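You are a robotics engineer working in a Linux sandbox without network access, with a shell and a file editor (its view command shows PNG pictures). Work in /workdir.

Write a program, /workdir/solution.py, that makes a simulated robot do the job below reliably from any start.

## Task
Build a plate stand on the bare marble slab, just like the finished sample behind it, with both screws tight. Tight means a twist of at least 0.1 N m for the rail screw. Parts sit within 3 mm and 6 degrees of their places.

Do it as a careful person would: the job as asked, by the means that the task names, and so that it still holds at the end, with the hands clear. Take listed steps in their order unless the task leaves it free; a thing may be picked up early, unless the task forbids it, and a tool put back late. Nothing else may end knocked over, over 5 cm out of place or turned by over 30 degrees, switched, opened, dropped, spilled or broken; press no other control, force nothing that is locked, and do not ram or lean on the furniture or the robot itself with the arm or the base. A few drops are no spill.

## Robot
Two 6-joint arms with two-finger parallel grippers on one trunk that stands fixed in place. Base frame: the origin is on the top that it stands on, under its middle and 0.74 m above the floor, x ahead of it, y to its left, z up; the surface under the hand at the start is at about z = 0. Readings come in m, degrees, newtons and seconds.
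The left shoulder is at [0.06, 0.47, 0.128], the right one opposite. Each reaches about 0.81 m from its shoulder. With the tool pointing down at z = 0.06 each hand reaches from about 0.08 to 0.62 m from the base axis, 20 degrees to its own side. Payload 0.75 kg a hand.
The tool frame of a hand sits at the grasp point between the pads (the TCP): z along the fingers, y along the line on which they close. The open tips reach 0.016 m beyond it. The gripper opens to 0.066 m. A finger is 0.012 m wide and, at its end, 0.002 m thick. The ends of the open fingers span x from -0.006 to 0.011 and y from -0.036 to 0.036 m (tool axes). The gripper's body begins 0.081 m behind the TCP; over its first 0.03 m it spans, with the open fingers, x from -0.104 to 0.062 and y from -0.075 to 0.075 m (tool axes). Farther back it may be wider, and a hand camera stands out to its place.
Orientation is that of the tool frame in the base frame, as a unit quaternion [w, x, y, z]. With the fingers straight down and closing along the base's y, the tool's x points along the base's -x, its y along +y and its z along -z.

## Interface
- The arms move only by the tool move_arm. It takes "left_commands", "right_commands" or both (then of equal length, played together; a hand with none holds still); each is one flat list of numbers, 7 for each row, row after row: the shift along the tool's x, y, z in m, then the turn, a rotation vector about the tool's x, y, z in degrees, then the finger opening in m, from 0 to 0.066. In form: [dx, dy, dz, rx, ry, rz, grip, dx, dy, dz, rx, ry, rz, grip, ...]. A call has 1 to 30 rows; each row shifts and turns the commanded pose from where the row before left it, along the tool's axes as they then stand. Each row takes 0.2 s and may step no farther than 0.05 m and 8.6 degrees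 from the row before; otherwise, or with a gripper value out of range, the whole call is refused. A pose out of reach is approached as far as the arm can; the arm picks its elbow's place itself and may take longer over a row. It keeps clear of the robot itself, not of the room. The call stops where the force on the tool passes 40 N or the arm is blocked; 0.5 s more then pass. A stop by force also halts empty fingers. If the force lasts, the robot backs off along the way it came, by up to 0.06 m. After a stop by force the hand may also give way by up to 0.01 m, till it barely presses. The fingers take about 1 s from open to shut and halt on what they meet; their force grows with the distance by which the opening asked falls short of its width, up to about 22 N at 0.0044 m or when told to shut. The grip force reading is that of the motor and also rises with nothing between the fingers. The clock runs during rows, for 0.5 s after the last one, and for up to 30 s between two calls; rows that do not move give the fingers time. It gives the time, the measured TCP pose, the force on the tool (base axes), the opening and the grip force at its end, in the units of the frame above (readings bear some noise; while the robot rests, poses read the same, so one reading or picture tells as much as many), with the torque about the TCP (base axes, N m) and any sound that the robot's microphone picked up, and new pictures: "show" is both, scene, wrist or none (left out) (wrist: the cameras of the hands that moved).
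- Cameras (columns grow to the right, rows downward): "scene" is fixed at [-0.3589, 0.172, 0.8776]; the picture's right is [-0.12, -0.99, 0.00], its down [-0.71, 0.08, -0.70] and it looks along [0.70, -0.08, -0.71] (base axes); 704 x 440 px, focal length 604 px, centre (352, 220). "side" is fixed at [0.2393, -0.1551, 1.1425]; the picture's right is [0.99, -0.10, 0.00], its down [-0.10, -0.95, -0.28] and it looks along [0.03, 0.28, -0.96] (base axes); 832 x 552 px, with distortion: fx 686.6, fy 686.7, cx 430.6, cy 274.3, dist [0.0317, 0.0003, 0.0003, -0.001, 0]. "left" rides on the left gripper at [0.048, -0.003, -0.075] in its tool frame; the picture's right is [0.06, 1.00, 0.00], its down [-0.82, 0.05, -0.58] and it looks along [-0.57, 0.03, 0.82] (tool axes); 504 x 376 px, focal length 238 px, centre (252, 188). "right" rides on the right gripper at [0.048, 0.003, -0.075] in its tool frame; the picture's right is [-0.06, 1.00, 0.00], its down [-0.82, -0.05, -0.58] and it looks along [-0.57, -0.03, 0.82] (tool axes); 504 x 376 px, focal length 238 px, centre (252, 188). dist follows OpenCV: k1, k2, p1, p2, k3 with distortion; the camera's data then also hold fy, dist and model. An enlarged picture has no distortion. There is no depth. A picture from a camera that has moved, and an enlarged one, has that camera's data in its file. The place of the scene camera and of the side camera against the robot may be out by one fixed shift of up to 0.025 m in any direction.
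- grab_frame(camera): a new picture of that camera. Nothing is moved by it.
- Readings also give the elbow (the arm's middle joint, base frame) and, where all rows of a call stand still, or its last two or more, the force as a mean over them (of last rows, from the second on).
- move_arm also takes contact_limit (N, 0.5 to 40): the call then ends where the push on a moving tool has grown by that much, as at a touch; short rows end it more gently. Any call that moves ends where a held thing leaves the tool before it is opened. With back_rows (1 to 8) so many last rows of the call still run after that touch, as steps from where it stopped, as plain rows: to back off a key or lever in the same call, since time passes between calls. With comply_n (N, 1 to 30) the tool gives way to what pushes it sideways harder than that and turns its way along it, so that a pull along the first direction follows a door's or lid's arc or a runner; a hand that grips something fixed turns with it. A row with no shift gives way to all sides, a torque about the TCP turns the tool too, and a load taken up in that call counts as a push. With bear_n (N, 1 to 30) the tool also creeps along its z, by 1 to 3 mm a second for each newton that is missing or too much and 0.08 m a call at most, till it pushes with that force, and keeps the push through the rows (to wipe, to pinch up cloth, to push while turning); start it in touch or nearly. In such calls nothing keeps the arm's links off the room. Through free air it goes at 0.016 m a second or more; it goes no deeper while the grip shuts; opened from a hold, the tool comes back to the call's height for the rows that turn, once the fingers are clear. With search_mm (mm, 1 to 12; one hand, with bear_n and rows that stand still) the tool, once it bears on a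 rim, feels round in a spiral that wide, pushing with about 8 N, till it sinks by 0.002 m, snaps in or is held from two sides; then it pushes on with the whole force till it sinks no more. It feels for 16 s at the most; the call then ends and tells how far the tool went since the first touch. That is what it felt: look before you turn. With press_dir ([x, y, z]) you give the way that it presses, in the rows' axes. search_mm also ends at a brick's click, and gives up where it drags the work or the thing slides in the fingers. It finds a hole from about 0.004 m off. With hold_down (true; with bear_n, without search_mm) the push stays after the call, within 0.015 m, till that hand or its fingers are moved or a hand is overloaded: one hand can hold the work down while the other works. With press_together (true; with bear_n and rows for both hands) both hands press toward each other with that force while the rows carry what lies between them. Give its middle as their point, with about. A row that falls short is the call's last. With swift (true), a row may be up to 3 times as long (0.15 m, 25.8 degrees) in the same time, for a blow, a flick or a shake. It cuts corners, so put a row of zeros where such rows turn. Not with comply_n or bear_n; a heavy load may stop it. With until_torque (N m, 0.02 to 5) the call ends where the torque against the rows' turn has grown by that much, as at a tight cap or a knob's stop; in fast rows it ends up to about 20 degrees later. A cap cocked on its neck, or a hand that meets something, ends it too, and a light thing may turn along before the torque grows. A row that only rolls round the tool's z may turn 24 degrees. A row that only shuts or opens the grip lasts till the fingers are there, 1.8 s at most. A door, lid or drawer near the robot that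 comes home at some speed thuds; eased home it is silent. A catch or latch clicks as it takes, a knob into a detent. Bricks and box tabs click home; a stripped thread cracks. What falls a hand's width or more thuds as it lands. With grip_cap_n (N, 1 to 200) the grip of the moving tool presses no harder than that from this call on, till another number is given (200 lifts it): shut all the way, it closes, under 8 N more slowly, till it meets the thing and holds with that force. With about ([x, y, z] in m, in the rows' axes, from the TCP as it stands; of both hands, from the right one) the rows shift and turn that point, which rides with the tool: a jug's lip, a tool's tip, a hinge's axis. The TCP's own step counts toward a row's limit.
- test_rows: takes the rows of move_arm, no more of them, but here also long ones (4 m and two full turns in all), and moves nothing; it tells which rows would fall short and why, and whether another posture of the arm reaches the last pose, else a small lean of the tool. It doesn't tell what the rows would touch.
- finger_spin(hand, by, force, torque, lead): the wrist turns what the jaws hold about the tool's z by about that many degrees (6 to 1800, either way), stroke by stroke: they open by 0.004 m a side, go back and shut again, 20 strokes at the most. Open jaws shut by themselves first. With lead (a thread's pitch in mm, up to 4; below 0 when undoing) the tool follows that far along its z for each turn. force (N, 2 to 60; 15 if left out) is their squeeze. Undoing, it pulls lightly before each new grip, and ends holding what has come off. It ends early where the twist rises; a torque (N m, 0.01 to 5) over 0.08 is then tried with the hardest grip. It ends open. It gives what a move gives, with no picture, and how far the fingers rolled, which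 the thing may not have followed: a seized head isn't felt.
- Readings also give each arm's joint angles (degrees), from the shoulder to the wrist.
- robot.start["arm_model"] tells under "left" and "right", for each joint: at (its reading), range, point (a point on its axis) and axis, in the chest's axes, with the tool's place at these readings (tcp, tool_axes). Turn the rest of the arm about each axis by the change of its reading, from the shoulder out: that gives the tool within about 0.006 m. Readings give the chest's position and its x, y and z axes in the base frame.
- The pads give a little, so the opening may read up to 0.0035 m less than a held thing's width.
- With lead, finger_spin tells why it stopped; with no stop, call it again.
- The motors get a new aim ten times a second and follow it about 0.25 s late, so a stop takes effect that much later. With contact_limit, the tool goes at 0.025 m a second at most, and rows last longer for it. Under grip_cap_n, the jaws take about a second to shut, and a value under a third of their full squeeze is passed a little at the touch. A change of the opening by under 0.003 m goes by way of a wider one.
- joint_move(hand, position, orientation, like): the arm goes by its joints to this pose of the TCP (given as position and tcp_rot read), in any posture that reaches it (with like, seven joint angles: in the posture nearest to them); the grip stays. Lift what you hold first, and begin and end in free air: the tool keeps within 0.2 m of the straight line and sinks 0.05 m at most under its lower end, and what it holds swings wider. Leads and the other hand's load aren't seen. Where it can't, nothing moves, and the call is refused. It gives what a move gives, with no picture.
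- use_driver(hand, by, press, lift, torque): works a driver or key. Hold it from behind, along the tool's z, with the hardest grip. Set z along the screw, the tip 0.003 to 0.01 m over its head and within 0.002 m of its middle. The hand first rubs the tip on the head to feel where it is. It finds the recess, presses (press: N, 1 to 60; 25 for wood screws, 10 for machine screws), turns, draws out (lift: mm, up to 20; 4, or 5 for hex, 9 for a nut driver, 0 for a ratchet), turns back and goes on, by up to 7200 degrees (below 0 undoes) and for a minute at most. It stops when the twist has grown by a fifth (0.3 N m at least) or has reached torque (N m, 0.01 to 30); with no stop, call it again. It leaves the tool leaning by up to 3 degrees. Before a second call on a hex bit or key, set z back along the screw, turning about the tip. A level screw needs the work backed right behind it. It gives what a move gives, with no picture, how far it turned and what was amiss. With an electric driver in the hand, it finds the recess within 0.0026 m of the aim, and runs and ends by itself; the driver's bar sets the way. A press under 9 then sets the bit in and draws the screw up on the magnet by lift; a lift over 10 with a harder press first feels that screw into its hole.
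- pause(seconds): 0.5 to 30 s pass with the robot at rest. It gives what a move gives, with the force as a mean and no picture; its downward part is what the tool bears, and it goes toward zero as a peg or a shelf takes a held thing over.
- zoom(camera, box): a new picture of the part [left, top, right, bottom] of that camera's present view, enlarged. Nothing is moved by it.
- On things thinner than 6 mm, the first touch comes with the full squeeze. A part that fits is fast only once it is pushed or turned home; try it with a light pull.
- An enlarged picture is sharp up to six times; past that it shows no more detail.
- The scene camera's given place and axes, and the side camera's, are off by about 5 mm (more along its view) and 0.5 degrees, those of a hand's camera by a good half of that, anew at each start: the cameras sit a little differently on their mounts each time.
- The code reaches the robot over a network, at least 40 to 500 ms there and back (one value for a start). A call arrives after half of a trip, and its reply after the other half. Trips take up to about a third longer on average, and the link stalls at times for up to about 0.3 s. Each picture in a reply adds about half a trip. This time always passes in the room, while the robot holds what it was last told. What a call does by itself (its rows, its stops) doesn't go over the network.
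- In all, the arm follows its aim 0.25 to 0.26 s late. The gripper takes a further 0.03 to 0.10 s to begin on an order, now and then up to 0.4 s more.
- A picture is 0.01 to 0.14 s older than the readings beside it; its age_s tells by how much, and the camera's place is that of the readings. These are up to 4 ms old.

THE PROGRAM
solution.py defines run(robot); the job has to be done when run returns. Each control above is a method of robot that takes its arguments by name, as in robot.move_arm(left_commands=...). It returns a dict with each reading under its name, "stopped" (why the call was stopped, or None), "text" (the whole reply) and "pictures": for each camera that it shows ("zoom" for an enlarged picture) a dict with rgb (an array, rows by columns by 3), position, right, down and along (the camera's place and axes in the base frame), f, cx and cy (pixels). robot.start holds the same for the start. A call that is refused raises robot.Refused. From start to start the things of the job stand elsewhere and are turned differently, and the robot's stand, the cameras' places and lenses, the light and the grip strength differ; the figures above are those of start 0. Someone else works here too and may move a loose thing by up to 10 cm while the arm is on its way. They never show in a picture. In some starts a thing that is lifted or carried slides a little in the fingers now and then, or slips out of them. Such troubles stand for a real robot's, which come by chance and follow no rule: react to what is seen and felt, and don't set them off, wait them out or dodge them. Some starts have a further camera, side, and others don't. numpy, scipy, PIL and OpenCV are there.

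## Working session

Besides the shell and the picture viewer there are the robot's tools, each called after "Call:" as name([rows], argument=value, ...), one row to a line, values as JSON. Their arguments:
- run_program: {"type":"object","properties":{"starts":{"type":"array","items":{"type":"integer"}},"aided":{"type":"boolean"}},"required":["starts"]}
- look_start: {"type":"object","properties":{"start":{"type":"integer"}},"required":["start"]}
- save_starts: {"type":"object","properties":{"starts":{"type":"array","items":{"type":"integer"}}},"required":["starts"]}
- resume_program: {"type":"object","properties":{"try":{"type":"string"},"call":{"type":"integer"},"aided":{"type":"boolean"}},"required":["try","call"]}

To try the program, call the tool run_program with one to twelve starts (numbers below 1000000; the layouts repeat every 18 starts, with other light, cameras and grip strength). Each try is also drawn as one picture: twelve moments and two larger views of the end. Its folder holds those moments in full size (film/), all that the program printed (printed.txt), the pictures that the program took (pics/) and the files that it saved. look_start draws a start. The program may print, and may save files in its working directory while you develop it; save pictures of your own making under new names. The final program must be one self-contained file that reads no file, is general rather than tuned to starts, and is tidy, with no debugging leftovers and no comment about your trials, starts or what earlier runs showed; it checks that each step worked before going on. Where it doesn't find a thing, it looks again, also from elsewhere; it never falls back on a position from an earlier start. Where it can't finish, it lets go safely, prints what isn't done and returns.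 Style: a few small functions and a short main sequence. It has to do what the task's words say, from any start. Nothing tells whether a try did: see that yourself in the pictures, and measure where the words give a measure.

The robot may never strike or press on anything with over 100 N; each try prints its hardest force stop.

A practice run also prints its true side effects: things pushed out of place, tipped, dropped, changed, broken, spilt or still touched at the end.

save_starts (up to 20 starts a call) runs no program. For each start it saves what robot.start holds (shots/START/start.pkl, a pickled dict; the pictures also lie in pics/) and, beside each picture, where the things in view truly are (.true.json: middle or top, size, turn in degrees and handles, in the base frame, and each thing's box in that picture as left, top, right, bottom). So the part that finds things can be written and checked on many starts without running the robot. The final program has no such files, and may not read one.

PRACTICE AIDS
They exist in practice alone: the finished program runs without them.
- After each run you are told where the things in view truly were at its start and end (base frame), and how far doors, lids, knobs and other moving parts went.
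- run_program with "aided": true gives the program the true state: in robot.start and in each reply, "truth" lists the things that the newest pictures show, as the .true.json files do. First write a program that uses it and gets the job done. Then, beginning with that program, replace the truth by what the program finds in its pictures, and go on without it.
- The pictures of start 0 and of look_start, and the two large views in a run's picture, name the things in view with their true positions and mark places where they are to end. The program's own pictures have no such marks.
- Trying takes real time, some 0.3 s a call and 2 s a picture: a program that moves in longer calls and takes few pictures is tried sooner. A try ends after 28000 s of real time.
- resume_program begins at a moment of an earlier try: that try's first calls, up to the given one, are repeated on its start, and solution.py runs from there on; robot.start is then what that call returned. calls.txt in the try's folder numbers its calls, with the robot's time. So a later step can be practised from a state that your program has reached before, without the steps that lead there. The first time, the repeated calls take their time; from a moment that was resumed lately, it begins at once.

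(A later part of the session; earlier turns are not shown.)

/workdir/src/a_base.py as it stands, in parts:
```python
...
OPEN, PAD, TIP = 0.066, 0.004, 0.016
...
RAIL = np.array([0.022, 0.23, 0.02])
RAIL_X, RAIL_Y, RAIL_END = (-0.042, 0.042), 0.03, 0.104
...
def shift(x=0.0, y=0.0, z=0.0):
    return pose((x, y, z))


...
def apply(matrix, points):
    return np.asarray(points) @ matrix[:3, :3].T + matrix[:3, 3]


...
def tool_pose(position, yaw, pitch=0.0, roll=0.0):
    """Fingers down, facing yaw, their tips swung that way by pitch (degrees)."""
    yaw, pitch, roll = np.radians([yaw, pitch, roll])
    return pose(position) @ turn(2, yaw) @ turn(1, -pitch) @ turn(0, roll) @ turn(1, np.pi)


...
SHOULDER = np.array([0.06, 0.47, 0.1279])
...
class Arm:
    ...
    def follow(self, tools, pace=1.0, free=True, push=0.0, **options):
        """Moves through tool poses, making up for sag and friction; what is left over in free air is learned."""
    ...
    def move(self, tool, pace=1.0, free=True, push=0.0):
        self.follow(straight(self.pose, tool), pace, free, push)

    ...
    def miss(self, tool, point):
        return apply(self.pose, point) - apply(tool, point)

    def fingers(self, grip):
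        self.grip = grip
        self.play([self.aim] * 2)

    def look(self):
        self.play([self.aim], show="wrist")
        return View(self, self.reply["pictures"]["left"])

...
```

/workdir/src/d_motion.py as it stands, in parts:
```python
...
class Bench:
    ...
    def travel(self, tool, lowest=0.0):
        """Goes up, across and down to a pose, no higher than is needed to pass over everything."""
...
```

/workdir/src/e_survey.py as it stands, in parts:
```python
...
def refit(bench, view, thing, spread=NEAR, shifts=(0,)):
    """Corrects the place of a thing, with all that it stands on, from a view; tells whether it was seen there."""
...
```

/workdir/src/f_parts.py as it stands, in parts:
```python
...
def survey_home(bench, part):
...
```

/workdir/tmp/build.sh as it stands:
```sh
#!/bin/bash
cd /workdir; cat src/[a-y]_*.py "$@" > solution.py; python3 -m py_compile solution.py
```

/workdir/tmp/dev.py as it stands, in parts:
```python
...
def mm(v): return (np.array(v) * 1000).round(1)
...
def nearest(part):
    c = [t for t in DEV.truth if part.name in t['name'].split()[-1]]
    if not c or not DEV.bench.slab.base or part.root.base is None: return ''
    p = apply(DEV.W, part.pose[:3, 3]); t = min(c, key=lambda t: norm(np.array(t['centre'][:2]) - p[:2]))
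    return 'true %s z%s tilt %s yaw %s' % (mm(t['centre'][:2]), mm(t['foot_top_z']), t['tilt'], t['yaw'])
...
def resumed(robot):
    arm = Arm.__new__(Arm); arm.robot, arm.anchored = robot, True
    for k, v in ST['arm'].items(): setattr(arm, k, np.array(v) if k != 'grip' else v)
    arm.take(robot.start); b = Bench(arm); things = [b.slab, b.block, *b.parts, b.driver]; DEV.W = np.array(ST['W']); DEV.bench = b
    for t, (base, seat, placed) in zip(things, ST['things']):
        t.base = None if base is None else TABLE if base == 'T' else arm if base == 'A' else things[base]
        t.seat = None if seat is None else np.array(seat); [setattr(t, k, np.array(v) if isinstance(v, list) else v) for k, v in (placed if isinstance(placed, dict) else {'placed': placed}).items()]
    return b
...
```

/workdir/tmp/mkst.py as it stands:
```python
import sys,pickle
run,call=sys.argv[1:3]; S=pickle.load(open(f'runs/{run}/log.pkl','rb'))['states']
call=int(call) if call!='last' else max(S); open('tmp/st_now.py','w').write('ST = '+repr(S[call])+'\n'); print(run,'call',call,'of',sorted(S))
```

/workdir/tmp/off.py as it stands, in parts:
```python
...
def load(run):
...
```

```bash
cd /workdir; for r in 016 017 018 019 020; do echo "### $r"; tail -n 22 runs/${r}_start0/printed.txt | cut -c1-260; done 2>/dev/null | head -120
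```

```text
### 016
start q5 149.72 tcp [-2.4 -0.4 16.7] Tz -0.01 [-0.02, 0.0, 0.0] op 9.7 21.4  
turn q5 129.93 tcp [-2.7 -0.5 16.6] Tz 0.01 [0.05, 0.07, 0.07] op 9.7 21.8  
turn q5 109.92 tcp [-3.  -0.3 16.8] Tz 0.01 [0.02, 0.02, 0.03] op 9.5 21.7  
turn q5 101.89 tcp [-3.2 -0.4 16.9] Tz 0.02 [-0.01, -0.01, -0.01] op 9.5 21.9  
turn q5 94.20 tcp [-3.2 -0.3 17. ] Tz 0.05 [0.03, 0.06, 0.02] op 9.5 22.2  
turn q5 85.81 tcp [-3.4 -0.1 16.9] Tz 0.01 [0.01, 0.0, -0.02] op 9.5 21.7  
turn q5 77.91 tcp [-3.3  0.2 17. ] Tz 0.03 [-0.05, 0.0, 0.03] op 9.2 22.0  
turn q5 69.91 tcp [-3.3  0.4 17. ] Tz 0.03 [0.02, 0.02, 0.02] op 9.2 22.0  
turn q5 62.21 tcp [-3.6  0.4 17. ] Tz 0.09 [0.09, 0.04, 0.06] op 9.2 22.0  
turn q5 54.23 tcp [-3.1  0.6 17.1] Tz 0.14 [0.1, 0.07, 0.07] op 9.2 22.1  
turn q5 46.14 tcp [-3.5  0.7 17.1] Tz 0.07 [0.11, 0.06, 0.07] op 9.2 22.1  
turn q5 38.01 tcp [-4.1  0.7 17.2] Tz 0.06 [0.03, -0.02, 0.04] op 9.5 22.2  
turn q5 29.92 tcp [-4.5  1.1 17.2] Tz 0.04 [0.02, 0.0, 0.03] op 9.0 22.1  
turn q5 21.99 tcp [-4.7  1.2 17.2] Tz 0.05 [0.06, 0.04, 0.03] op 8.8 22.0  
turn q5 14.31 tcp [-4.8  1.7 17.2] Tz 0.1 [0.11, 0.06, 0.07] op 8.4 22.1  
{'name': 'rail screw', 'centre': [0.39, 0.135, 0.026], 'size': [0.011, 0.011, 0.032], 'yaw': -96.0, 'tilt': 0, 'foot_top_z': [0.01, 0.042]}
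0]]
fingers rolled: 38.0
strokes: 1
stopped: the grip shut on nothing 348.7
spun q5 -3.70 tcp [-2.8  4.2 16.6] Tz -0.02 [0.01, 0.0, -0.01] op 0.0 17.0 the grip shut on nothing 
{'name': 'rail screw', 'centre': [0.394, 0.132, 0.026], 'size': [0.011, 0.011, 0.032], 'yaw': -96.0, 'tilt': 0, 'foot_top_z': [0.01, 0.042]}
### 017
down 0.000 q5 -47.0 screw in tool [ 0.7 -0.6 16.2] Fz 2.8 Tz 0.03 [] op 17.6 0.0  
   shut q5 -47.0 screw in tool [ 0.8  0.1 15.7] Fz 7.0 Tz 0.04 [] op 9.7 22.0  
down 0.003 q5 -46.4 screw in tool [ 3.5 -0.2 15.8] Fz 3.5 Tz -0.05 [] op 17.6 0.2  
   shut q5 -46.4 screw in tool [ 3.8  0.2 15.7] Fz 7.6 Tz 0.04 [] op 9.7 22.4  
down 0.006 q5 -46.4 screw in tool [ 6.1 -0.  16. ] Fz 2.4 Tz 0.02 [] op 17.6 0.1  
   shut q5 -46.5 screw in tool [ 5.8  0.2 15.9] Fz 2.0 Tz -0.02 [] op 9.7 22.2  
down 0.009 q5 -46.4 screw in tool [ 9.9 -1.2 15.7] Fz 5.5 Tz 0.04 [] op 17.6 0.1  
   shut q5 -46.1 screw in tool [10.4  0.3 15.8] Fz 5.3 Tz 0.02 [] op 9.2 22.4  
down 0.012 q5 -45.6 screw in tool [12.3 -0.7 17.1] Fz 2.3 Tz 0.05 [] op 18.3 0.1  
   shut q5 -45.7 screw in tool [13.9  0.  17. ] Fz 2.8 Tz -0.01 [] op 0.0 16.3  
rail 197 [-1.74  0.79  0.36  0.   -0.01  0.39] -17.0
shut q5 -46.6 screw in tool [ 4.4  0.6 15.8] Fz 3.5 Tz 0.03 [] op 9.7 22.1  
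  turn 0.08 q5 -67.9 screw in tool [ 4.5  0.5 15.9] Fz 1.3 Tz -0.06 [0.0, -0.02, -0.03] op 9.7 22.0 stopped in row 5 (left hand): the torque grew by the amount  
shut q5 -46.6 screw in tool [ 5.1  0.5 16.1] Fz 4.6 Tz 0.04 [] op 9.7 22.3  
  turn 0.10 q5 -81.8 screw in tool [ 5.2  0.8 15.8] Fz 10.6 Tz 0.09 [0.13, 0.06, 0.05] op 9.7 22.4  
shut q5 -46.9 screw in tool [ 3.6  0.2 15.9] Fz 6.2 Tz 0.07 [] op 9.7 22.6  
  turn 0.12 q5 -81.4 screw in tool [ 4.   0.4 15.7] Fz 9.9 Tz 0.16 [0.11, 0.09, 0.05] op 9.5 21.8  
shut q5 -46.7 screw in tool [ 3.4  0.1 16.1] Fz 3.8 Tz 0.02 [] op 9.7 21.7  
  turn 0.15 q5 -81.7 screw in tool [ 4.   0.4 15.5] Fz 10.7 Tz 0.19 [0.11, 0.08, 0.09] op 9.7 21.9  
shut q5 -46.6 screw in tool [ 4.3  0.2 15.7] Fz 7.8 Tz 0.03 [] op 9.7 22.2  
  turn 0.20 q5 -82.3 screw in tool [ 4.3  0.2 15.7] Fz 1.8 Tz 0.06 [0.06, 0.05, 0.04] op 9.9 21.8  
rail 196 [-1.23  0.61  0.35 -0.04  0.08  0.24] -126.0
### 018
rail 196 [-1.22  0.56  0.   -0.12  0.02  0.22] -126.0
air [(0.03, False, 0.04), (0.03, False, 0.01), (0.05, False, 0.0), (0.05, False, 0.01), (0.07, False, 0.06), (0.07, False, -0.02), (0.1, False, -0.02), (0.1, False, 0.02)]
0.05 rolled 2.4 [ 4.6  0.9 16.4] Fz 1.3 Tz -0.07 9.7 stopped in row 3 (left hand): the torque grew by the amount 
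0.07 rolled 17.1 [ 5.   0.8 16.3] Fz 2.3 Tz -0.06 9.7 stopped in row 6 (left hand): the torque grew by the amount 
0.07 rolled 7.6 [ 3.8  0.8 16.3] Fz 1.8 Tz -0.05 9.7 stopped in row 3 (left hand): the torque grew by the amount 
0.1 rolled 1.9 [ 3.3  0.4 16.5] Fz 1.3 Tz -0.05 9.7 stopped in row 3 (left hand): the torque grew by the amount 
0.1 rolled 16.4 [ 4.3  0.8 16.5] Fz 1.0 Tz -0.04 9.7 stopped in row 6 (left hand): the torque grew by the amount 
0.12 rolled 3.5 [ 3.3  0.1 16.2] Fz 0.8 Tz -0.08 9.7 stopped in row 3 (left hand): the torque grew by the amount 
0.12 rolled 22.7 [ 3.8  0.  16.2] Fz 7.4 Tz 0.17 9.7 
0.15 rolled 22.8 [ 4.1  0.  16.1] Fz 11.9 Tz 0.21 9.7 
0.15 rolled 22.6 [ 4.5 -0.4 16.2] Fz 10.9 Tz 0.16 9.7 
0.2 rolled 23.3 [ 6.2 -0.5 16.3] Fz 7.3 Tz 0.09 9.7 
rail 201 [-0.31  0.44  0.19 -0.02  0.09 -0.05] -131.0
]
fingers rolled: 11.0
strokes: 2
stopped: the twist at the wrist rose to the torque asked for [0.18, 0.09, -0.03] 0.0174 -29.4 544.0
]
fingers rolled: 30.0
strokes: 1 [0.05, 0.01, 0.01] 0.0168 -48.0 556.5
rail 202 [-0.22  0.12  0.03 -0.03  0.13 -0.06] -132.0
### 019
117  tap miss [ 2.8 -2.7 21.9] F [-0.2, -0.2, 2.7] op 8.6 21.7  
120  tap miss [ 2.3 -1.7 18.9] F [-0.6, -1.8, 2.5] op 8.6 21.9  
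123  tap miss [ 2.1 -2.2 18.1] F [0.4, -1.6, 2.8] op 8.6 22.0  
126  tap miss [ 1.8 -2.7 14.3] F [-0.3, -2.5, 3.4] op 8.6 21.9  
{'name': 'short peg', 'centre': [0.31, -0.048, 0.08], 'size': [0.01, 0.01, 0.065], 'yaw': 114.0, 'tilt': 1, 'foot_top_z': [0.048, 0.113]}
{'name': 'short peg', 'centre': [0.231, 0.264, 0.039], 'size': [0.01, 0.01, 0.065], 'yaw': 105.0, 'tilt': 0, 'foot_top_z': [0.006, 0.071]}
135 down miss [-3.8 -0.2 15.4] F [-0.2, 0.6, 3.9] op 23.5 0.0  
rail 79 [ 1.8   0.14  0.56  0.2   0.05 -0.94] 2
145  tap miss [ 2.3 -1.4  9.8] F [-0.1, -0.9, 3.0] op 8.8 21.6  
148  tap miss [0.2 0.7 6.9] F [1.0, -1.9, 2.5] op 8.8 22.0  
151  tap miss [-0.9  0.3  5.7] F [-0.1, -1.4, 5.1] op 8.8 22.2  
154  tap miss [-0.1  1.7  4. ] F [1.7, -1.3, 3.2] op 8.8 21.6  
{'name': 'short peg', 'centre': [0.308, -0.006, 0.068], 'size': [0.01, 0.01, 0.065], 'yaw': 122.0, 'tilt': 3, 'foot_top_z': [0.035, 0.101]}
{'name': 'short peg', 'centre': [0.309, -0.008, 0.056], 'size': [0.01, 0.01, 0.065], 'yaw': 123.0, 'tilt': 0, 'foot_top_z': [0.023, 0.088]}
163 down miss [-5.2  4.5  8.3] F [0.4, 0.6, 3.6] op 23.7 0.2  
rail 76 [ 1.64  0.27  0.42  0.24 -0.06 -0.99] 1
173  tap miss [-0.9  1.2  3.5] F [1.2, -0.3, 4.0] op 8.6 21.9  
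176  tap miss [0.3 1.  3.7] F [-0.4, -0.2, 5.6] op 8.6 22.1  
179  tap miss [0.2 0.3 4.3] F [2.0, -1.9, 7.8] op 8.6 22.0  
182  tap miss [-0.   0.   4.3] F [0.1, -1.2, 6.7] op 8.6 21.4  
{'name': 'short peg', 'centre': [0.31, 0.029, 0.07], 'size': [0.01, 0.01, 0.065], 'yaw': 119.0, 'tilt': 5, 'foot_top_z': [0.038, 0.103]}
{'name': 'short peg', 'centre': [0.308, -0.007, 0.056], 'size': [0.01, 0.01, 0.065], 'yaw': 123.0, 'tilt': 0, 'foot_top_z': [0.023, 0.088]}
### 020
```

```bash
cd /workdir; ls runs/016_start0 runs/018_start0; head -c 2500 runs/016_start0/printed.txt; grep -n "rail screw" runs/014_start0/printed.txt | cut -c1-330; grep -c . runs/016_start0/printed.txt;  grep "rail screw" runs/016_start0/printed.txt | cut -c1-200; cat runs/016_start0/calls.txt | sed -n '86,96p'
```

```text
runs/016_start0:
calls.txt
film
film.png
log.pkl
pics
printed.txt
solution.py

runs/018_start0:
calls.txt
film
film.png
log.pkl
pics
printed.txt
solution.py
start q5 149.72 tcp [-2.4 -0.4 16.7] Tz -0.01 [-0.02, 0.0, 0.0] op 9.7 21.4  
turn q5 129.93 tcp [-2.7 -0.5 16.6] Tz 0.01 [0.05, 0.07, 0.07] op 9.7 21.8  
turn q5 109.92 tcp [-3.  -0.3 16.8] Tz 0.01 [0.02, 0.02, 0.03] op 9.5 21.7  
turn q5 101.89 tcp [-3.2 -0.4 16.9] Tz 0.02 [-0.01, -0.01, -0.01] op 9.5 21.9  
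turn q5 94.20 tcp [-3.2 -0.3 17. ] Tz 0.05 [0.03, 0.06, 0.02] op 9.5 22.2  
turn q5 85.81 tcp [-3.4 -0.1 16.9] Tz 0.01 [0.01, 0.0, -0.02] op 9.5 21.7  
turn q5 77.91 tcp [-3.3  0.2 17. ] Tz 0.03 [-0.05, 0.0, 0.03] op 9.2 22.0  
turn q5 69.91 tcp [-3.3  0.4 17. ] Tz 0.03 [0.02, 0.02, 0.02] op 9.2 22.0  
turn q5 62.21 tcp [-3.6  0.4 17. ] Tz 0.09 [0.09, 0.04, 0.06] op 9.2 22.0  
turn q5 54.23 tcp [-3.1  0.6 17.1] Tz 0.14 [0.1, 0.07, 0.07] op 9.2 22.1  
turn q5 46.14 tcp [-3.5  0.7 17.1] Tz 0.07 [0.11, 0.06, 0.07] op 9.2 22.1  
turn q5 38.01 tcp [-4.1  0.7 17.2] Tz 0.06 [0.03, -0.02, 0.04] op 9.5 22.2  
turn q5 29.92 tcp [-4.5  1.1 17.2] Tz 0.04 [0.02, 0.0, 0.03] op 9.0 22.1  
turn q5 21.99 tcp [-4.7  1.2 17.2] Tz 0.05 [0.06, 0.04, 0.03] op 8.8 22.0  
turn q5 14.31 tcp [-4.8  1.7 17.2] Tz 0.1 [0.11, 0.06, 0.07] op 8.4 22.1  
{'name': 'rail screw', 'centre': [0.39, 0.135, 0.026], 'size': [0.011, 0.011, 0.032], 'yaw': -96.0, 'tilt': 0, 'foot_top_z': [0.01, 0.042]}
0]]
fingers rolled: 38.0
strokes: 1
stopped: the grip shut on nothing 348.7
spun q5 -3.70 tcp [-2.8  4.2 16.6] Tz -0.02 [0.01, 0.0, -0.01] op 0.0 17.0 the grip shut on nothing 
{'name': 'rail screw', 'centre': [0.394, 0.132, 0.026], 'size': [0.011, 0.011, 0.032], 'yaw': -96.0, 'tilt': 0, 'foot_top_z': [0.01, 0.042]}
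19:[{'name': 'rail screw', 'centre': [0.328, 0.136, 0.076], 'size': [0.011, 0.011, 0.032], 'yaw': -90.0, 'tilt': 1, 'foot_top_z': [0.06, 0.092]}, {'name': 'rail screw', 'centre': [0.289, 0.237, 0.022], 'size': [0.011, 0.011, 0.032], 'yaw': 104.0, 'tilt': 0, 'foot_top_z': [0.006, 0.038]}]
28:[{'name': 'rail screw', 'centre': [0.309, 0.146, 0.041], 'size': [0.011, 0.011, 0.032], 'yaw': -90.0, 'tilt': 53, 'foot_top_z': [0.027, 0.055]}, {'name': 'rail screw', 'centre': [0.289, 0.237, 0.022], 'size': [0.011, 0.011, 0.032], 'yaw': 104.0, 'tilt': 0, 'foot_top_z': [0.006, 0.038]}]
35:[{'name': 'rail screw', 'centre': [0.316, 0.175, 0.016], 'size': [0.011, 0.011, 0.032], 'yaw': 120.0, 'tilt': 180, 'foot_top_z': [0.0, 0.032]}, {'name': 'rail screw', 'centre': [0.289, 0.237, 0.022], 'size': [0.011, 0.011, 0.032], 'yaw': 104.0, 'tilt': 0, 'foot_top_z': [0.006, 0.038]}]
39:[{'name': 'rail screw', 'centre': [0.316, 0.175, 0.016], 'size': [0.011, 0.011, 0.032], 'yaw': 120.0, 'tilt': 180, 'foot_top_z': [0.0, 0.032]}, {'name': 'rail screw', 'centre': [0.372, 0.136, 0.078], 'size': [0.011, 0.011, 0.032], 'yaw': -90.0, 'tilt': 1, 'foot_top_z': [0.062, 0.094]}]
44:[{'name': 'rail screw', 'centre': [0.316, 0.175, 0.016], 'size': [0.011, 0.011, 0.032], 'yaw': 120.0, 'tilt': 180, 'foot_top_z': [0.0, 0.032]}, {'name': 'rail screw', 'centre': [0.391, 0.134, 0.032], 'size': [0.011, 0.011, 0.032], 'yaw': -89.0, 'tilt': 0, 'foot_top_z': [0.016, 0.048]}]
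51:[{'name': 'rail screw', 'centre': [0.316, 0.175, 0.016], 'size': [0.011, 0.011, 0.032], 'yaw': 120.0, 'tilt': 180, 'foot_top_z': [0.0, 0.032]}, {'name': 'rail screw', 'centre': [0.391, 0.134, 0.031], 'size': [0.011, 0.011, 0.032], 'yaw': 61.0, 'tilt': 0, 'foot_top_z': [0.015, 0.047]}]
22
{'name': 'rail screw', 'centre': [0.39, 0.135, 0.026], 'size': [0.011, 0.011, 0.032], 'yaw': -96.0, 'tilt': 0, 'foot_top_z': [0.01, 0.042]}
{'name': 'rail screw', 'centre': [0.394, 0.132, 0.026], 'size': [0.011, 0.011, 0.032], 'yaw': -96.0, 'tilt': 0, 'foot_top_z': [0.01, 0.042]}
86 143.4 s move_arm
87 144.7 s move_arm
88 145.9 s move_arm
89 147.2 s move_arm
90 148.1 s move_arm
91 166.9 s finger_spin
92 168.1 s move_arm
93 169.0 s joint_move
94 170.5 s move_arm
95 176.9 s move_arm
96 178.6 s move_arm
```

```bash
cd /workdir; python3 - <<'E'
import pickle,numpy as np
for run in ('030_start7','031_start7','032_start7','036_start5','036_start12'):
    L=pickle.load(open(f'runs/{run}/log.pkl','rb'))['log']
    print('##',run,len(L)); n=0
    for i,(nm,k,r) in enumerate(L):
        t=r.get('truth')
        if not t or 'left_wrist_torque' not in r: continue
        p=np.array(r['left_position'])
        cur=[x for x in t if x['name']=='rail screw' and np.hypot(*(p[:2]-x['centre'][:2]))<0.04 and x['centre'][2]<0.0265]
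        if cur and p[2]>0.17 and (abs(r['left_wrist_torque'][2])>0.09) and n<26: n+=1; print(i+1,'yaw',cur[0]['yaw'],'q5',r['left_joint angles'][6],'M',r['left_wrist_torque'],'F',r['left_ft_force'],(r['stopped'] or '')[:20], k.get('until_torque'))
E
cat runs/017_start0/solution.py | tail -32 | cut -c1-200
```

```text
## 030_start7 59
## 031_start7 113
## 032_start7 77
43 yaw -93.0 q5 -69.7 M [0.09, 0.2, 0.14] F [-10.0, 8.9, -2.0]  None
44 yaw -93.0 q5 -69.8 M [0.08, 0.19, 0.12] F [-9.6, 8.5, -1.8]  None
45 yaw -96.0 q5 -73.3 M [0.08, 0.27, 0.18] F [-2.1, 1.5, -0.4]  None
46 yaw -96.0 q5 -73.5 M [0.08, 0.24, 0.17] F [-2.7, 1.4, -2.5]  None
47 yaw -101.0 q5 -77.5 M [-0.02, 0.25, 0.13] F [-10.7, 9.8, -5.8]  None
48 yaw -101.0 q5 -78.0 M [0.48, 0.77, 0.14] F [-1.6, 1.0, 2.7]  None
49 yaw -104.0 q5 -80.9 M [0.39, 0.51, 0.33] F [6.1, -6.7, 8.3]  None
50 yaw -104.0 q5 -81.1 M [0.36, 0.47, 0.27] F [6.5, -7.2, 6.7]  None
51 yaw -107.0 q5 -84.5 M [0.2, 0.49, 0.31] F [-0.3, 0.9, -0.3]  None
52 yaw -108.0 q5 -84.8 M [0.2, 0.44, 0.28] F [-1.9, 0.7, -0.6]  None
53 yaw -112.0 q5 -88.9 M [0.4, 0.68, 0.27] F [-2.3, 0.5, 1.8]  None
54 yaw -112.0 q5 -89.5 M [0.41, 0.64, 0.2] F [-1.7, 0.4, 2.0]  None
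55 yaw -115.0 q5 -92.7 M [0.42, 0.5, 0.32] F [-4.8, 4.9, 0.7]  None
56 yaw -116.0 q5 -93.2 M [0.37, 0.52, 0.2] F [-5.4, 4.9, 0.8]  None
57 yaw -119.0 q5 -96.2 M [0.14, 0.28, 0.36] F [-0.7, -0.6, 0.0]  None
58 yaw -120.0 q5 -96.8 M [0.14, 0.29, 0.28] F [-0.2, -0.3, 0.0]  None
59 yaw -123.0 q5 -99.9 M [-0.1, 0.09, 0.4] F [-9.5, 9.2, -7.9]  None
60 yaw -123.0 q5 -100.5 M [-0.08, 0.07, 0.28] F [-8.9, 8.2, -8.3]  None
61 yaw -126.0 q5 -103.6 M [0.09, 0.3, 0.44] F [-2.1, 1.4, -0.3]  None
62 yaw -127.0 q5 -104.3 M [0.12, 0.31, 0.34] F [-1.7, 1.0, -1.0]  None
63 yaw -130.0 q5 -107.1 M [0.09, 0.28, 0.47] F [-4.1, 3.2, -2.4]  None
64 yaw -130.0 q5 -107.7 M [0.1, 0.24, 0.37] F [-4.5, 3.8, -2.1]  None
65 yaw -133.0 q5 -110.6 M [0.15, 0.34, 0.59] F [1.6, -1.5, 3.0]  None
66 yaw -134.0 q5 -111.4 M [0.15, 0.3, 0.46] F [0.7, -0.8, 2.4]  None
67 yaw -136.0 q5 -114.3 M [0.15, 0.35, 0.6] F [1.3, -2.3, 2.2]  None
68 yaw -137.0 q5 -115.2 M [0.19, 0.35, 0.45] F [1.3, -2.2, 3.0]  None
## 036_start5 645
303 yaw -124.0 q5 2.6 M [-0.25, 0.01, 0.58] F [-5.7, 5.6, 4.6]  None
304 yaw -125.0 q5 2.4 M [-0.07, 0.12, 0.25] F [1.9, -0.9, -3.6]  None
390 yaw 38.0 q5 -94.9 M [-0.47, -0.15, 0.4] F [5.5, -8.0, 9.9]  None
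## 036_start12 853
516 yaw -108.0 q5 -68.7 M [-0.21, -0.33, 0.22] F [-6.9, 6.3, -4.0]  None
517 yaw -112.0 q5 -72.6 M [-0.15, -0.19, 0.31] F [-1.3, 3.1, -0.3]  None
607 yaw 24.0 q5 -110.3 M [0.12, -0.05, 0.6] F [-0.3, -0.2, 5.6]  None
608 yaw 22.0 q5 -111.6 M [-0.46, -0.29, 0.2] F [-2.1, 3.2, -18.2]  None
    arm.take(robot.start); arm.aim = arm.q + joint_lag(arm.q)[0]
    return arm, np.array(ST['slab'])
def run(robot):
    robot = Spy(robot)
    arm, slab = resumed(robot, 0.024)
    arm.take(robot.move_arm(left_commands=[0, 0, 0, 0, 0, 0, 0.024] + [0, 0, -0.02, 0, 0, 0, 0.024] * 2)); arm.anchor()
    rail = slab @ shift(RAIL_X[1], RAIL_Y, SLAB[2])
    def locate():
        nonlocal rail
        arm.grip = 0.05
        swing(arm, rail @ tool_pose((0, RAIL_END, 0.075), -90))
        f = Fit(arm.look(), rail_edges, rail, NEAR); print('rail', f.count, vec(inv(slab @ shift(RAIL_X[1], RAIL_Y, SLAB[2])) @ f.pose), things(robot, 'rail screw')[-1]['yaw']); rail = f.pose
        return rail @ shift(0, RAIL_END, 0.02)
    def tell(tag, n=0):
        r = arm.reply
        T = [robot.pause(seconds=0.5)['left_wrist_torque'][2] for _ in range(n)]
        print(tag, 'q5 %.1f' % np.degrees(arm.q[5]), 'screw in tool', mm(apply(inv(arm.tool), place[:3, 3])), 'Fz', r['left_ft_force'][2], 'Tz', r['left_wrist_torque'][2], T, 'op %.1f' % (arm.opening 
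    place = locate()
    arm.grip = 0.018
    for x in (-0.003, 0.0, 0.003, 0.006, 0.009, 0.012):
        goal = place @ tool_pose((0, 0, 0.0162), -90) @ shift(-x)
        arm.move(shift(z=0.015) @ goal); arm.move(shift(z=0.006) @ goal, 0.4); arm.move(goal, 0.3, free=False); tell('down %.3f' % x)
        arm.fingers(0); tell('   shut'); arm.fingers(0.018)
    arm.move(shift(z=0.015) @ goal)
    place = locate(); arm.grip = 0.018
    goal = place @ tool_pose((0, 0, 0.0162), -90) @ shift(-0.004)
    for limit in (0.08, 0.1, 0.12, 0.15, 0.2):
        arm.move(shift(z=0.015) @ goal); arm.anchor(); arm.move(shift(z=0.006) @ goal, 0.4); arm.move(goal, 0.3, free=False); arm.fingers(0); tell('shut')
        arm.take(robot.move_arm(left_commands=[0, 0, 0, 0, 0, 6, 0] * 6, until_torque=limit, about=[0.004, 0, 0])); tell('  turn %.2f' % limit, 3)
        arm.aim = arm.q + joint_lag(arm.q)[0]; arm.fingers(0.018)
    arm.move(shift(z=0.015) @ goal); locate()
    dump(robot, **ST)
```

```bash
cd /workdir; head -3 runs/017_start0/printed.txt | cut -c1-150; python3 tmp/mkst.py 036_start14 184; cat > tmp/e16.py <<'E'
def experiment(robot):
    b = resumed(robot); arm = b.arm
    def truth(screw):
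        arm.look(); return nearest(screw)
    for screw in b.screws:
        def at(height, roll, x=PAD):
            point = apply(screw.support.pose, (0, RAIL_END, RAIL[2] + TIP + height))
            return tool_pose(point, np.degrees(np.arctan2(*(point - SHOULDER)[1::-1])) + roll) @ shift(-x)
        def tell(tag):
            r = arm.reply; p = apply(screw.support.pose, (0, RAIL_END, RAIL[2]))
            print(tag, 'q5 %.0f' % arm.roll, mm(apply(inv(arm.pose), p)), 'Fz', r['left_ft_force'][2], 'Mz', r['left_wrist_torque'][2], 'op', mm(arm.opening), r['left_gripper_force'], nearest(screw)[14:])
        survey_home(b, screw); arm.grip = 0.02
        b.travel(at(0.025, 135)); refit(b, arm.look(), screw.support); tell('start')
        arm.move(at(0.004, 135), 0.3)
        for k in range(8):
            h = max(0.005 - 0.00075 * k, 0.0005)
            arm.follow([at(h + 0.0015, roll) for roll in np.linspace(arm.roll, 135, 30)], 3, free=False, swift=True)
            arm.move(at(h, 135), 0.2, free=False); arm.fingers(0)
            if k in (0, 7): tell(' shut')
            arm.follow([at(h - 0.00075 * i / 40, roll) for i, roll in enumerate(np.linspace(135, -135, 40))], 3, free=False, swift=True); tell('run %d' % k)
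            arm.fingers(0.019)
        for k, h in enumerate((0.001, 0.0005, 0, -0.001, -0.002, -0.002, 0)):
            arm.follow([at(0.003, roll) for roll in np.linspace(arm.roll, 30, 30)], 3, free=False, swift=True)
            arm.move(at(h, 30), 0.2, free=False); arm.fingers(0)
            for a in (15, -10):
                arm.follow([at(h, roll) for roll in np.linspace(arm.roll, a, 6)], free=False); tell('  final h %.1f' % (h * 1000))
            arm.fingers(0.019)
        arm.move(at(0.03, arm.roll), 0.4); arm.look(); tell('end')
E
tmp/build.sh tmp/dev.py tmp/st_now.py tmp/e16.py
```

```text
rail 198 [-1.39  0.57  0.36 -0.02 -0.02  0.59] -22.0
down -0.003 q5 -47.0 screw in tool [-2.6 -0.2 15.9] Fz 5.3 Tz -0.01 [] op 17.6 0.0  
   shut q5 -47.2 screw in tool [-2.4  0.1 15.8] Fz 7.2 Tz -0.02 [] op 9.7 21.8  
036_start14 call 184 of [28, 50, 72, 81, 98, 135, 159, 184, 259, 356, 384, 390, 496, 555, 569, 589, 613, 633, 653, 673, 694, 740, 766, 788]
```

Call:
resume_program(try="036_start14", call=184, aided=true)

```text
start 14: the program ran to its end; ended at 406 s after 45 calls; force stops 0; side effects: none; picture: runs/037_start14/film.png
truly, at the start (base frame, m): beech rail middle [0.35, 0.306, 0.01], turned -90.0 degrees; short peg middle [0.217, 0.412, 0.039], turned 100.0 degrees; short peg middle [0.223, 0.376, 0.039], turned 100.0 degrees; short peg middle [0.229, 0.341, 0.039], turned 100.0 degrees; short peg middle [0.235, 0.305, 0.039], turned 100.0 degrees; short peg middle [0.241, 0.27, 0.039], turned 100.0 degrees; beech rail middle [0.462, 0.376, 0.01], turned 75.0 degrees; long peg middle [0.265, 0.42, 0.059], turned 100.0 degrees; long peg middle [0.271, 0.384, 0.059], turned 100.0 degrees; long peg middle [0.277, 0.349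, 0.059], turned 100.0 degrees; long peg middle [0.283, 0.313, 0.059], turned 100.0 degrees; long peg middle [0.289, 0.278, 0.059], turned 100.0 degrees; cutlery beaker middle [0.483, 0.117, 0.043], turned -61.0 degrees; rail screw middle [0.248, 0.23, 0.022], turned 100.0 degrees; rail screw middle [0.295, 0.238, 0.022], turned 100.0 degrees; bare marble slab middle [0.35, 0.0, 0.016], turned -90.0 degrees
truly, at the end (base frame, m): beech rail middle [0.392, 0.03, 0.028], turned 90.0 degrees; short peg middle [0.217, 0.413, 0.039], turned 99.0 degrees; short peg middle [0.223, 0.377, 0.039], turned 99.0 degrees; short peg middle [0.229, 0.342, 0.039], turned 99.0 degrees; short peg middle [0.235, 0.306, 0.039], turned 99.0 degrees; short peg middle [0.241, 0.271, 0.039], turned 99.0 degrees; beech rail middle [0.309, 0.03, 0.028], turned -90.0 degrees; long peg middle [0.265, 0.421, 0.059], turned 99.0 degrees; long peg middle [0.27, 0.385, 0.059], turned 99.0 degrees; long peg middle [0.276, 0.35, 0.059], turned 99.0 degrees; long peg middle [0.282, 0.314, 0.059], turned 99.0 degrees; long peg middle [0.288, 0.279, 0.059], turned 99.0 degrees; cutlery beaker middle [0.35, -0.121, 0.061], turned -75.0 degrees; rail screw middle [0.309, 0.134, 0.032], turned 67.0 degrees; rail screw middle [0.393, 0.134, 0.026], turned -1.0 degrees; bare marble slab middle [0.35, 0.0, 0.016], turned -90.0 degrees
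start q5 134 [ 3.5  0.4 41.5] Fz -1.0 Mz 0.01 op 19.7 0.0 .] z[16. 48.] tilt 0 yaw -90.0
 shut q5 135 [ 4.9 -0.1 18.8] Fz -0.1 Mz 0.01 op 10.0 20.5 .] z[16. 48.] tilt 0 yaw -90.0
run 0 q5 -135 [ 7.2  1.2 17.9] Fz 0.2 Mz -0.01 op 10.0 21.0 .] z[15. 47.] tilt 0 yaw 1.0
run 1 q5 -134 [ 2.3  0.9 19.8] Fz -0.7 Mz -0.02 op 10.0 21.1 .] z[14. 46.] tilt 0 yaw 91.0
run 2 q5 -135 [ 1.   0.6 20.6] Fz -2.0 Mz -0.02 op 9.7 21.1 .] z[14. 46.] tilt 0 yaw -176.0
run 3 q5 -135 [ 1.5  0.5 20.3] Fz -2.1 Mz -0.05 op 9.5 21.3 .] z[13. 45.] tilt 0 yaw -83.0
run 4 q5 -135 [ 2.7  0.5 19.1] Fz -0.1 Mz -0.06 op 9.2 21.5 .] z[12. 44.] tilt 0 yaw 17.0
run 5 q5 -135 [ 2.6  0.4 18.4] Fz 0.1 Mz 0.02 op 9.2 21.3 .] z[12. 44.] tilt 0 yaw 111.0
run 6 q5 -134 [ 2.   0.3 16.5] Fz -1.0 Mz 0.03 op 9.7 20.8 .] z[11. 43.] tilt 0 yaw -158.0
 shut q5 135 [ 0.3 -0.6 18.6] Fz 0.7 Mz 0.01 op 9.2 20.8 .] z[11. 43.] tilt 0 yaw -156.0
why)
<run_path>.Trouble: the arm was stopped: stopped in row 13 (left hand): the held thing left the tool; the commanded pose is now the measured one

!45 | 45 calls 187 s
```

```bash
cd /workdir; cat > tmp/e16.py <<'E'
def experiment(robot):
    b = resumed(robot); arm = b.arm
    for screw, X in zip(b.screws, (0.0, 0.002)):
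        level = 0
        def at(height, roll, x=X):
            point = apply(screw.support.pose, (0, RAIL_END, RAIL[2] + TIP + height + level))
            return tool_pose(point, np.degrees(np.arctan2(*(point - SHOULDER)[1::-1])) + roll) @ shift(-x)
        def tell(tag):
            r = arm.reply; p = apply(screw.support.pose, (0, RAIL_END, RAIL[2] + level + TIP))
            print(tag, '%.0f' % arm.roll, mm(apply(inv(arm.pose), p)), 'Fz', r['left_ft_force'][2], 'Mz', r['left_wrist_torque'][2], mm(arm.opening), nearest(screw).split()[-1])
        def roll_to(h, a, fast=True, **k):
            arm.follow([at(h, roll) for roll in np.linspace(arm.roll, a, 20)], 3 if fast else 1, free=False, swift=fast, **k)
        survey_home(b, screw); arm.grip = 0.02
        b.travel(at(0.025, 135)); refit(b, arm.look(), screw.support)
        arm.move(at(0.004, 135), 0.3); arm.move(at(-0.002, 135), 0.2, free=False); tell('touch')
        level = arm.miss(at(0, 135), (0, 0, 0))[2]
        for k in range(8):
            try:
                roll_to(0.0035, 135); arm.move(at(0.0008, 135), 0.2, free=False); arm.fingers(0)
                if k in (0, 6, 7): tell(' shut')
                roll_to(0.0005, -135 + 20 * (k == 7)); tell('run %d' % k)
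            except Trouble as e: tell('lost')
            arm.fingers(0.02)
        for k, h in enumerate((0.0005, 0.0005, 0, -0.001, -0.002, 0)):
            try:
                roll_to(0.0035, 30); arm.move(at(h, 30), 0.2, free=False); arm.fingers(0)
                for a in (10, -10):
                    roll_to(h, a, False); tell('  h %.1f' % (h * 1000))
            except Trouble as e: tell('lost')
            arm.fingers(0.02)
        arm.move(at(0.03, arm.roll), 0.4); arm.look(); tell('end')
E
tmp/build.sh tmp/dev.py tmp/st_now.py tmp/e16.py
```

```text
(no output)
```

Call:
resume_program(try="036_start14", call=184, aided=true)

```text
start 14: the program ran to its end; ended at 629 s after 168 calls; force stops 0; side effects: none; picture: runs/038_start14/film.png
truly, at the start (base frame, m): beech rail middle [0.35, 0.306, 0.01], turned -90.0 degrees; short peg middle [0.217, 0.412, 0.039], turned 100.0 degrees; short peg middle [0.223, 0.376, 0.039], turned 100.0 degrees; short peg middle [0.229, 0.341, 0.039], turned 100.0 degrees; short peg middle [0.235, 0.305, 0.039], turned 100.0 degrees; short peg middle [0.241, 0.27, 0.039], turned 100.0 degrees; beech rail middle [0.462, 0.376, 0.01], turned 75.0 degrees; long peg middle [0.265, 0.42, 0.059], turned 100.0 degrees; long peg middle [0.271, 0.384, 0.059], turned 100.0 degrees; long peg middle [0.277, 0.349, 0.059], turned 100.0 degrees; long peg middle [0.283, 0.313, 0.059], turned 100.0 degrees; long peg middle [0.289, 0.278, 0.059], turned 100.0 degrees; cutlery beaker middle [0.483, 0.117, 0.043], turned -61.0 degrees; rail screw middle [0.248, 0.23, 0.022], turned 100.0 degrees; rail screw middle [0.295, 0.238, 0.022], turned 100.0 degrees; bare marble slab middle [0.35, 0.0, 0.016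], turned -90.0 degrees
truly, at the end (base frame, m): beech rail middle [0.391, 0.031, 0.028], turned 90.0 degrees; short peg middle [0.217, 0.413, 0.039], turned 99.0 degrees; short peg middle [0.223, 0.377, 0.039], turned 99.0 degrees; short peg middle [0.229, 0.342, 0.039], turned 99.0 degrees; short peg middle [0.235, 0.306, 0.039], turned 99.0 degrees; short peg middle [0.241, 0.271, 0.039], turned 99.0 degrees; beech rail middle [0.307, 0.03, 0.028], turned -90.0 degrees; long peg middle [0.265, 0.421, 0.059], turned 99.0 degrees; long peg middle [0.27, 0.385, 0.059], turned 99.0 degrees; long peg middle [0.276, 0.35, 0.059], turned 99.0 degrees; long peg middle [0.282, 0.314, 0.059], turned 99.0 degrees; long peg middle [0.288, 0.279, 0.059], turned 99.0 degrees; cutlery beaker middle [0.35, -0.121, 0.061], turned -74.0 degrees; rail screw middle [0.306, 0.134, 0.026], turned 44.0 degrees; rail screw middle [0.39, 0.135, 0.026], turned 72.0 degrees; bare marble slab middle [0.349, 0.0, 0.016], turned -90.0 degrees
02 10.0 1.0
run 1 -135 [ 0.4  0.5 -0. ] Fz -5.1 Mz -0.01 10.0 93.0
run 2 -135 [0.4 0.7 0.1] Fz -6.4 Mz 0.07 9.7 -172.0
run 3 -135 [-0.6  0.8  1.3] Fz -1.3 Mz 0.04 9.7 -76.0
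run 4 -135 [0.1 0.7 0.4] Fz -4.3 Mz 0.04 9.7 17.0
run 5 -135 [0.6 0.9 0. ] Fz -5.7 Mz 0.08 9.7 110.0
 shut 134 [-1.3 -1.1  1.3] Fz 2.6 Mz -0.04 9.7 110.0
run 6 -135 [-0.3  0.8  0.8] Fz -5.5 Mz 0.05 9.7 -159.0
 shut 135 [-0.9 -1.7  1.6] Fz 5.3 Mz -0.02 9.7 -159.0
run 7 -115 [-1.   1.1  1.1] Fz -4.4 Mz 0.04 9.7 -48.0
  h 0.5 10 [ 0.1 -0.1  0.3] Fz -3.7 Mz 0.0 9.7 -69.0
  h 0.5 -10 [0.2 0.2 0.5] Fz -3.7 Mz 0.03 9.7 -89.0
  h 0.5 10 [0.6 0.1 1.3] Fz -6.3 Mz 0.05 9.7 -110.0
  h 0.5 -10 [0.7 0.7 1.2] Fz -5.8 Mz 0.08 9.7 -130.0
  h 0.0 10 [-0.1 -0.  -0.1] Fz -3.7 Mz 0.03 9.7 -150.0
  h 0.0 -10 [-0.1  0.5  0. ] Fz -6.6 Mz 0.1 9.7 -169.0
  h -1.0 10 [-0.4  0.1 -0.1] Fz -2.9 Mz 0.02 9.7 171.0
  h -1.0 -10 [-0.3  0.5 -0.1] Fz -1.9 Mz 0.03 9.7 151.0
  h -2.0 10 [ 0.  -0.  -0.1] Fz -0.3 Mz 0.03 9.7 131.0
  h -2.0 -10 [ 0.2  0.3 -0.1] Fz 3.4 Mz 0.05 9.7 111.0
  h 0.0 10 [ 0.8 -0.   0.6] Fz -2.1 Mz -0.02 9.7 91.0
  h 0.0 -10 [0.9 0.6 0.5] Fz -2.6 Mz 0.05 9.7 71.0
end -11 [ 0.7 -0.1 31.3] Fz -4.6 Mz 0.03 19.7 71.0
touch 134 [ 2.4 -0.4 -0.4] Fz 9.0 Mz 0.01 20.0 67.0
 shut 135 [-0.1 -0.7  1.6] Fz 3.6 Mz -0.03 9.7 69.0
run 0 -135 [ 0.9 -0.2  0.9] Fz -4.8 Mz 0.02 9.7 159.0
run 1 -135 [ 5.4 -0.1  0.1] Fz 0.3 Mz 0.11 9.7 -110.0
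run 2 -135 [ 3.7 -0.   0. ] Fz -1.4 Mz 0.1 9.7 -20.0
run 3 -135 [ 3.5 -0.1  0.1] Fz -1.9 Mz 0.1 9.7 71.0
run 4 -135 [ 3.  -0.1  1.3] Fz 0.8 Mz 0.03 9.7 161.0
run 5 -135 [ 2.  -0.2  1.8] Fz 2.0 Mz -0.01 9.7 -110.0
 shut 135 [-0.  -2.   2.2] Fz -0.5 Mz 0.02 9.5 -110.0
run 6 -135 [ 2.3 -0.2  1.8] Fz 1.6 Mz 0.0 9.2 -21.0
 shut 134 [-1.4 -2.   1.8] Fz 0.5 Mz -0.03 9.2 -17.0
run 7 -115 [0.5 0.4 1.2] Fz -0.1 Mz -0.01 9.2 93.0
  h 0.5 10 [3.4 1.5 0.2] Fz -2.8 Mz 0.06 9.7 70.0
  h 0.5 -10 [4.  1.9 0.1] Fz -4.7 Mz 0.06 9.7 51.0
  h 0.5 10 [3.4 1.3 1. ] Fz -0.8 Mz 0.07 9.7 51.0
  h 0.5 -10 [3.6 1.9 1.3] Fz 0.4 Mz 0.06 9.2 51.0
  h 0.0 10 [4.3 1.5 2.3] Fz -0.1 Mz 0.0 9.7 51.0
  h 0.0 -10 [5.  1.9 2.4] Fz -0.5 Mz 0.0 9.2 51.0
  h -1.0 10 [4.3 1.4 2.4] Fz -0.2 Mz 0.06 9.7 51.0
  h -1.0 -10 [5.4 1.8 2.4] Fz -0.6 Mz 0.06 9.2 51.0
  h -2.0 10 [ 3.6  1.2 -0. ] Fz 0.1 Mz 0.04 9.7 44.0
  h -2.0 -9 [4.3 1.8 0.2] Fz -2.7 Mz 0.15 9.7 44.0
  h 0.0 10 [4.1 1.5 1.5] Fz -0.6 Mz 0.08 9.7 44.0
  h 0.0 -10 [4.5 1.7 1.8] Fz -0.2 Mz 0.08 9.2 44.0
end -11 [ 6.   0.  32.2] Fz -4.5 Mz 0.03 20.3 44.0
 | 168 calls 514 s
```

```bash
cd /workdir; for s in 3 8; do awk '/=== drive/{p=1} /mount peg/{p=0} p' runs/036_start$s/trace.txt | grep -E "push|stroke|gauged|refit" | head -42 | cut -c1-110; echo; done
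```

```text
231    refit rail True 50 0.76 [ 0.9  0.1  0.   0.   0.  -0.3]
234    gauged [ -4.1   5.9 165.5]
238      push tip [-1.1  1.1 -0. ] z 47.3 q5 -139 Mz 0.04 op 31.2
239    stroke 9.0 False true [390. 135.] z[15. 47.] tilt 0 yaw 5.0
243      push tip [-0.9  1.9 -0.9] z 46.4 q5 -139 Mz 0.04 op 31.2
244    stroke 8.0 False true [390. 135.] z[14. 46.] tilt 0 yaw 103.0
249      push tip [-5.   2.9 -4.8] z 39.2 q5 -139 Mz 0.0 op 31.2
250    stroke 0.8 False true [390. 135.] z[14. 46.] tilt 0 yaw -98.0
254      push tip [-0.5  0.2  3.2] z 42.3 q5 -139 Mz 0.01 op 31.2
255    stroke 4.0 False true [390. 135.] z[13. 45.] tilt 0 yaw -9.0
289    refit screwdriver True 189 0.75 [-0.5 -0.3  0.1  0.  -0.  -0.1]
291    refit screwdriver True 144 0.66 [ 0.1 -0.1  0.8 -0.   0.  -0.1]
310    refit rail True 56 0.89 [ 0.1  0.1 -0.1 -0.   0.  -0. ]
313    gauged [ -2.    7.2 166.2]
318      push tip [-0.1  0.1 -3.1] z 42.1 q5 -139 Mz 0.04 op 31.3
319    stroke 3.8 False true [390. 135.] z[12. 44.] tilt 0 yaw 89.0
323      push tip [-1.7 -0.1 -0.7] z 40.8 q5 -140 Mz -0.02 op 31.3
324    stroke 2.5 False true [390. 135.] z[12. 44.] tilt 0 yaw 178.0
328      push tip [-2.  -0.1 -0.6] z 40.2 q5 -139 Mz 0.04 op 31.3
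329    stroke 1.9 False true [390. 135.] z[11. 43.] tilt 0 yaw -92.0
333      push tip [-1.9 -0.6 -0.7] z 39.4 q5 -139 Mz 0.06 op 31.3
334    stroke 1.2 False true [390. 135.] z[10. 42.] tilt 0 yaw -1.0
338      push tip [-0.2 -0.5 -0.2] z 39.2 q5 18 Mz 0.32 op 31.3
340    stroke 1.0 True true [390. 135.] z[10. 42.] tilt 0 yaw -114.0
349    refit rail True 61 0.95 [-1.  -0.9 -0.2 -0.  -0.   0.2]
352    gauged [ -3.7   6.2 166.1]
356      push tip [ 2.   1.1 -2.7] z 44.3 q5 -140 Mz 0.07 op 31.3
357    stroke 6.3 False true [306. 134.] z[15. 47.] tilt 0 yaw 170.0
361      push tip [ 3.  -0.1  1.7] z 46.1 q5 -140 Mz 0.01 op 31.3
362    stroke 8.0 False true [306. 134.] z[15. 47.] tilt 0 yaw -101.0
371    refit rail True 62 0.94 [ 0.   0.2 -0.2 -0.   0.   0. ]
374    gauged [ -6.6   8.  165.6]
378      push tip [ 0.9  1.2 -1.5] z 45.0 q5 -141 Mz 0.06 op 31.3
379    stroke 6.9 False true [306. 134.] z[14. 46.] tilt 0 yaw 68.0
383      push tip [ 2.1  2.2 -1.4] z 43.6 q5 -140 Mz 0.06 op 31.3
384    stroke 5.5 False true [306. 134.] z[14. 46.] tilt 0 yaw -35.0
388      push tip [ 2.2 -0.4  2.8] z 46.3 q5 -140 Mz 0.01 op 31.2
389    stroke 8.3 False true [306. 134.] z[13. 45.] tilt 0 yaw 53.0
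398    refit rail True 56 0.88 [ 0.1 -0.  -0.2 -0.   0.  -0. ]
400    gauged [ -4.2   3.8 166.7]
405    stroke -0.2 False true [306. 134.] z[13. 45.] tilt 0 yaw 53.0
414    refit rail True 50 0.89 [-0.  -0.1  0.   0.  -0.  -0. ]

246    refit rail True 61 0.90 [ 0.7  0.4 -0.  -0.   0.  -0.1]
248    gauged [ -3.9  10.9 167. ]
253      push tip [-5.1 -2.  -1.3] z 37.6 q5 -144 Mz -0.01 op 31.2
254    stroke -0.4 False true [392. 134.] z[16. 48.] tilt 0 yaw -134.0
262    refit rail True 57 0.88 [-0.4  0.2 -0.2 -0.  -0.  -0.2]
265    gauged [  1.3   0.5 164. ]
270      push tip [ 0.2  0.5 -1.6] z 44.2 q5 -142 Mz 0.02 op 31.2
271    stroke 6.3 False true [392. 134.] z[15. 47.] tilt 0 yaw -3.0
276      push tip [-0.1 -0.7 -0.8] z 38.9 q5 -142 Mz -0.02 op 30.4
277    stroke 0.9 False true [392. 134.] z[14. 46.] tilt 0 yaw 85.0
285    refit rail True 56 0.86 [ 0.   0.  -0.2 -0.   0.   0. ]
288    gauged [  1.4  -0.3 159.5]
292      push tip [-1.1  1.4 -3.3] z 42.9 q5 -142 Mz 0.0 op 30.4
293    stroke 5.0 False true [392. 134.] z[14. 46.] tilt 0 yaw -93.0
297      push tip [-0.1 -0.5  2. ] z 44.9 q5 -142 Mz 0.02 op 30.4
298    stroke 7.1 False true [392. 134.] z[13. 45.] tilt 0 yaw -7.0
306    refit rail True 50 0.77 [ 0.   0.  -0.2 -0.   0.  -0. ]
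309    gauged [  2.9   0.7 155.9]
314      push tip [-0.9  0.1 -0.8] z 41.5 q5 -142 Mz 0.0 op 30.0
315    stroke 3.6 False true [392. 134.] z[12. 44.] tilt 0 yaw 87.0
319      push tip [-0.7  0.7 -0.9] z 40.6 q5 -142 Mz 0.01 op 30.0
320    stroke 2.7 False true [392. 134.] z[12. 44.] tilt 0 yaw 177.0
324      push tip [-0.6 -0.7  2.1] z 42.7 q5 -142 Mz 0.01 op 30.0
325    stroke 4.8 False true [392. 134.] z[11. 43.] tilt 0 yaw -95.0
334    refit rail True 52 0.84 [ 0.  -0.2 -0.1 -0.   0.  -0.1]
337    gauged [  4.4   2.7 153.6]
342      push tip [-0.9 -0.9 -0.7] z 39.1 q5 -142 Mz 0.03 op 29.6
343    stroke 1.1 False true [392. 134.] z[10. 42.] tilt 0 yaw -4.0
347      push tip [-0.7  1.1 -0.1] z 39.0 q5 13 Mz 0.43 op 29.6
349    stroke 1.0 True true [392. 134.] z[10. 42.] tilt 0 yaw -116.0
358    refit rail True 52 0.85 [-0.2 -1.2  0.   0.  -0.   0.4]
361    gauged [  3.    1.5 153.4]
365      push tip [-0.3 -0.2  0.2] z 47.3 q5 -142 Mz 0.03 op 29.6
366    stroke 9.2 False true [308. 134.] z[15. 47.] tilt 0 yaw 132.0
375    refit rail True 54 0.82 [ 0.2 -0.  -0.  -0.   0.  -0. ]
378    gauged [  0.5   2.  153.6]
382      push tip [ 0.1 -0.4 -0.7] z 46.3 q5 -143 Mz 0.05 op 29.6
383    stroke 8.3 False true [308. 134.] z[14. 46.] tilt 0 yaw -133.0
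387      push tip [ 1.3  1.6 -2.3] z 43.9 q5 -143 Mz 0.0 op 29.6
388    stroke 5.8 False true [308. 134.] z[14. 46.] tilt 0 yaw 51.0
392      push tip [ 0.1 -0.6  0.9] z 44.8 q5 -143 Mz 0.05 op 29.6
393    stroke 6.7 False true [308. 134.] z[13. 45.] tilt 0 yaw 137.0
```

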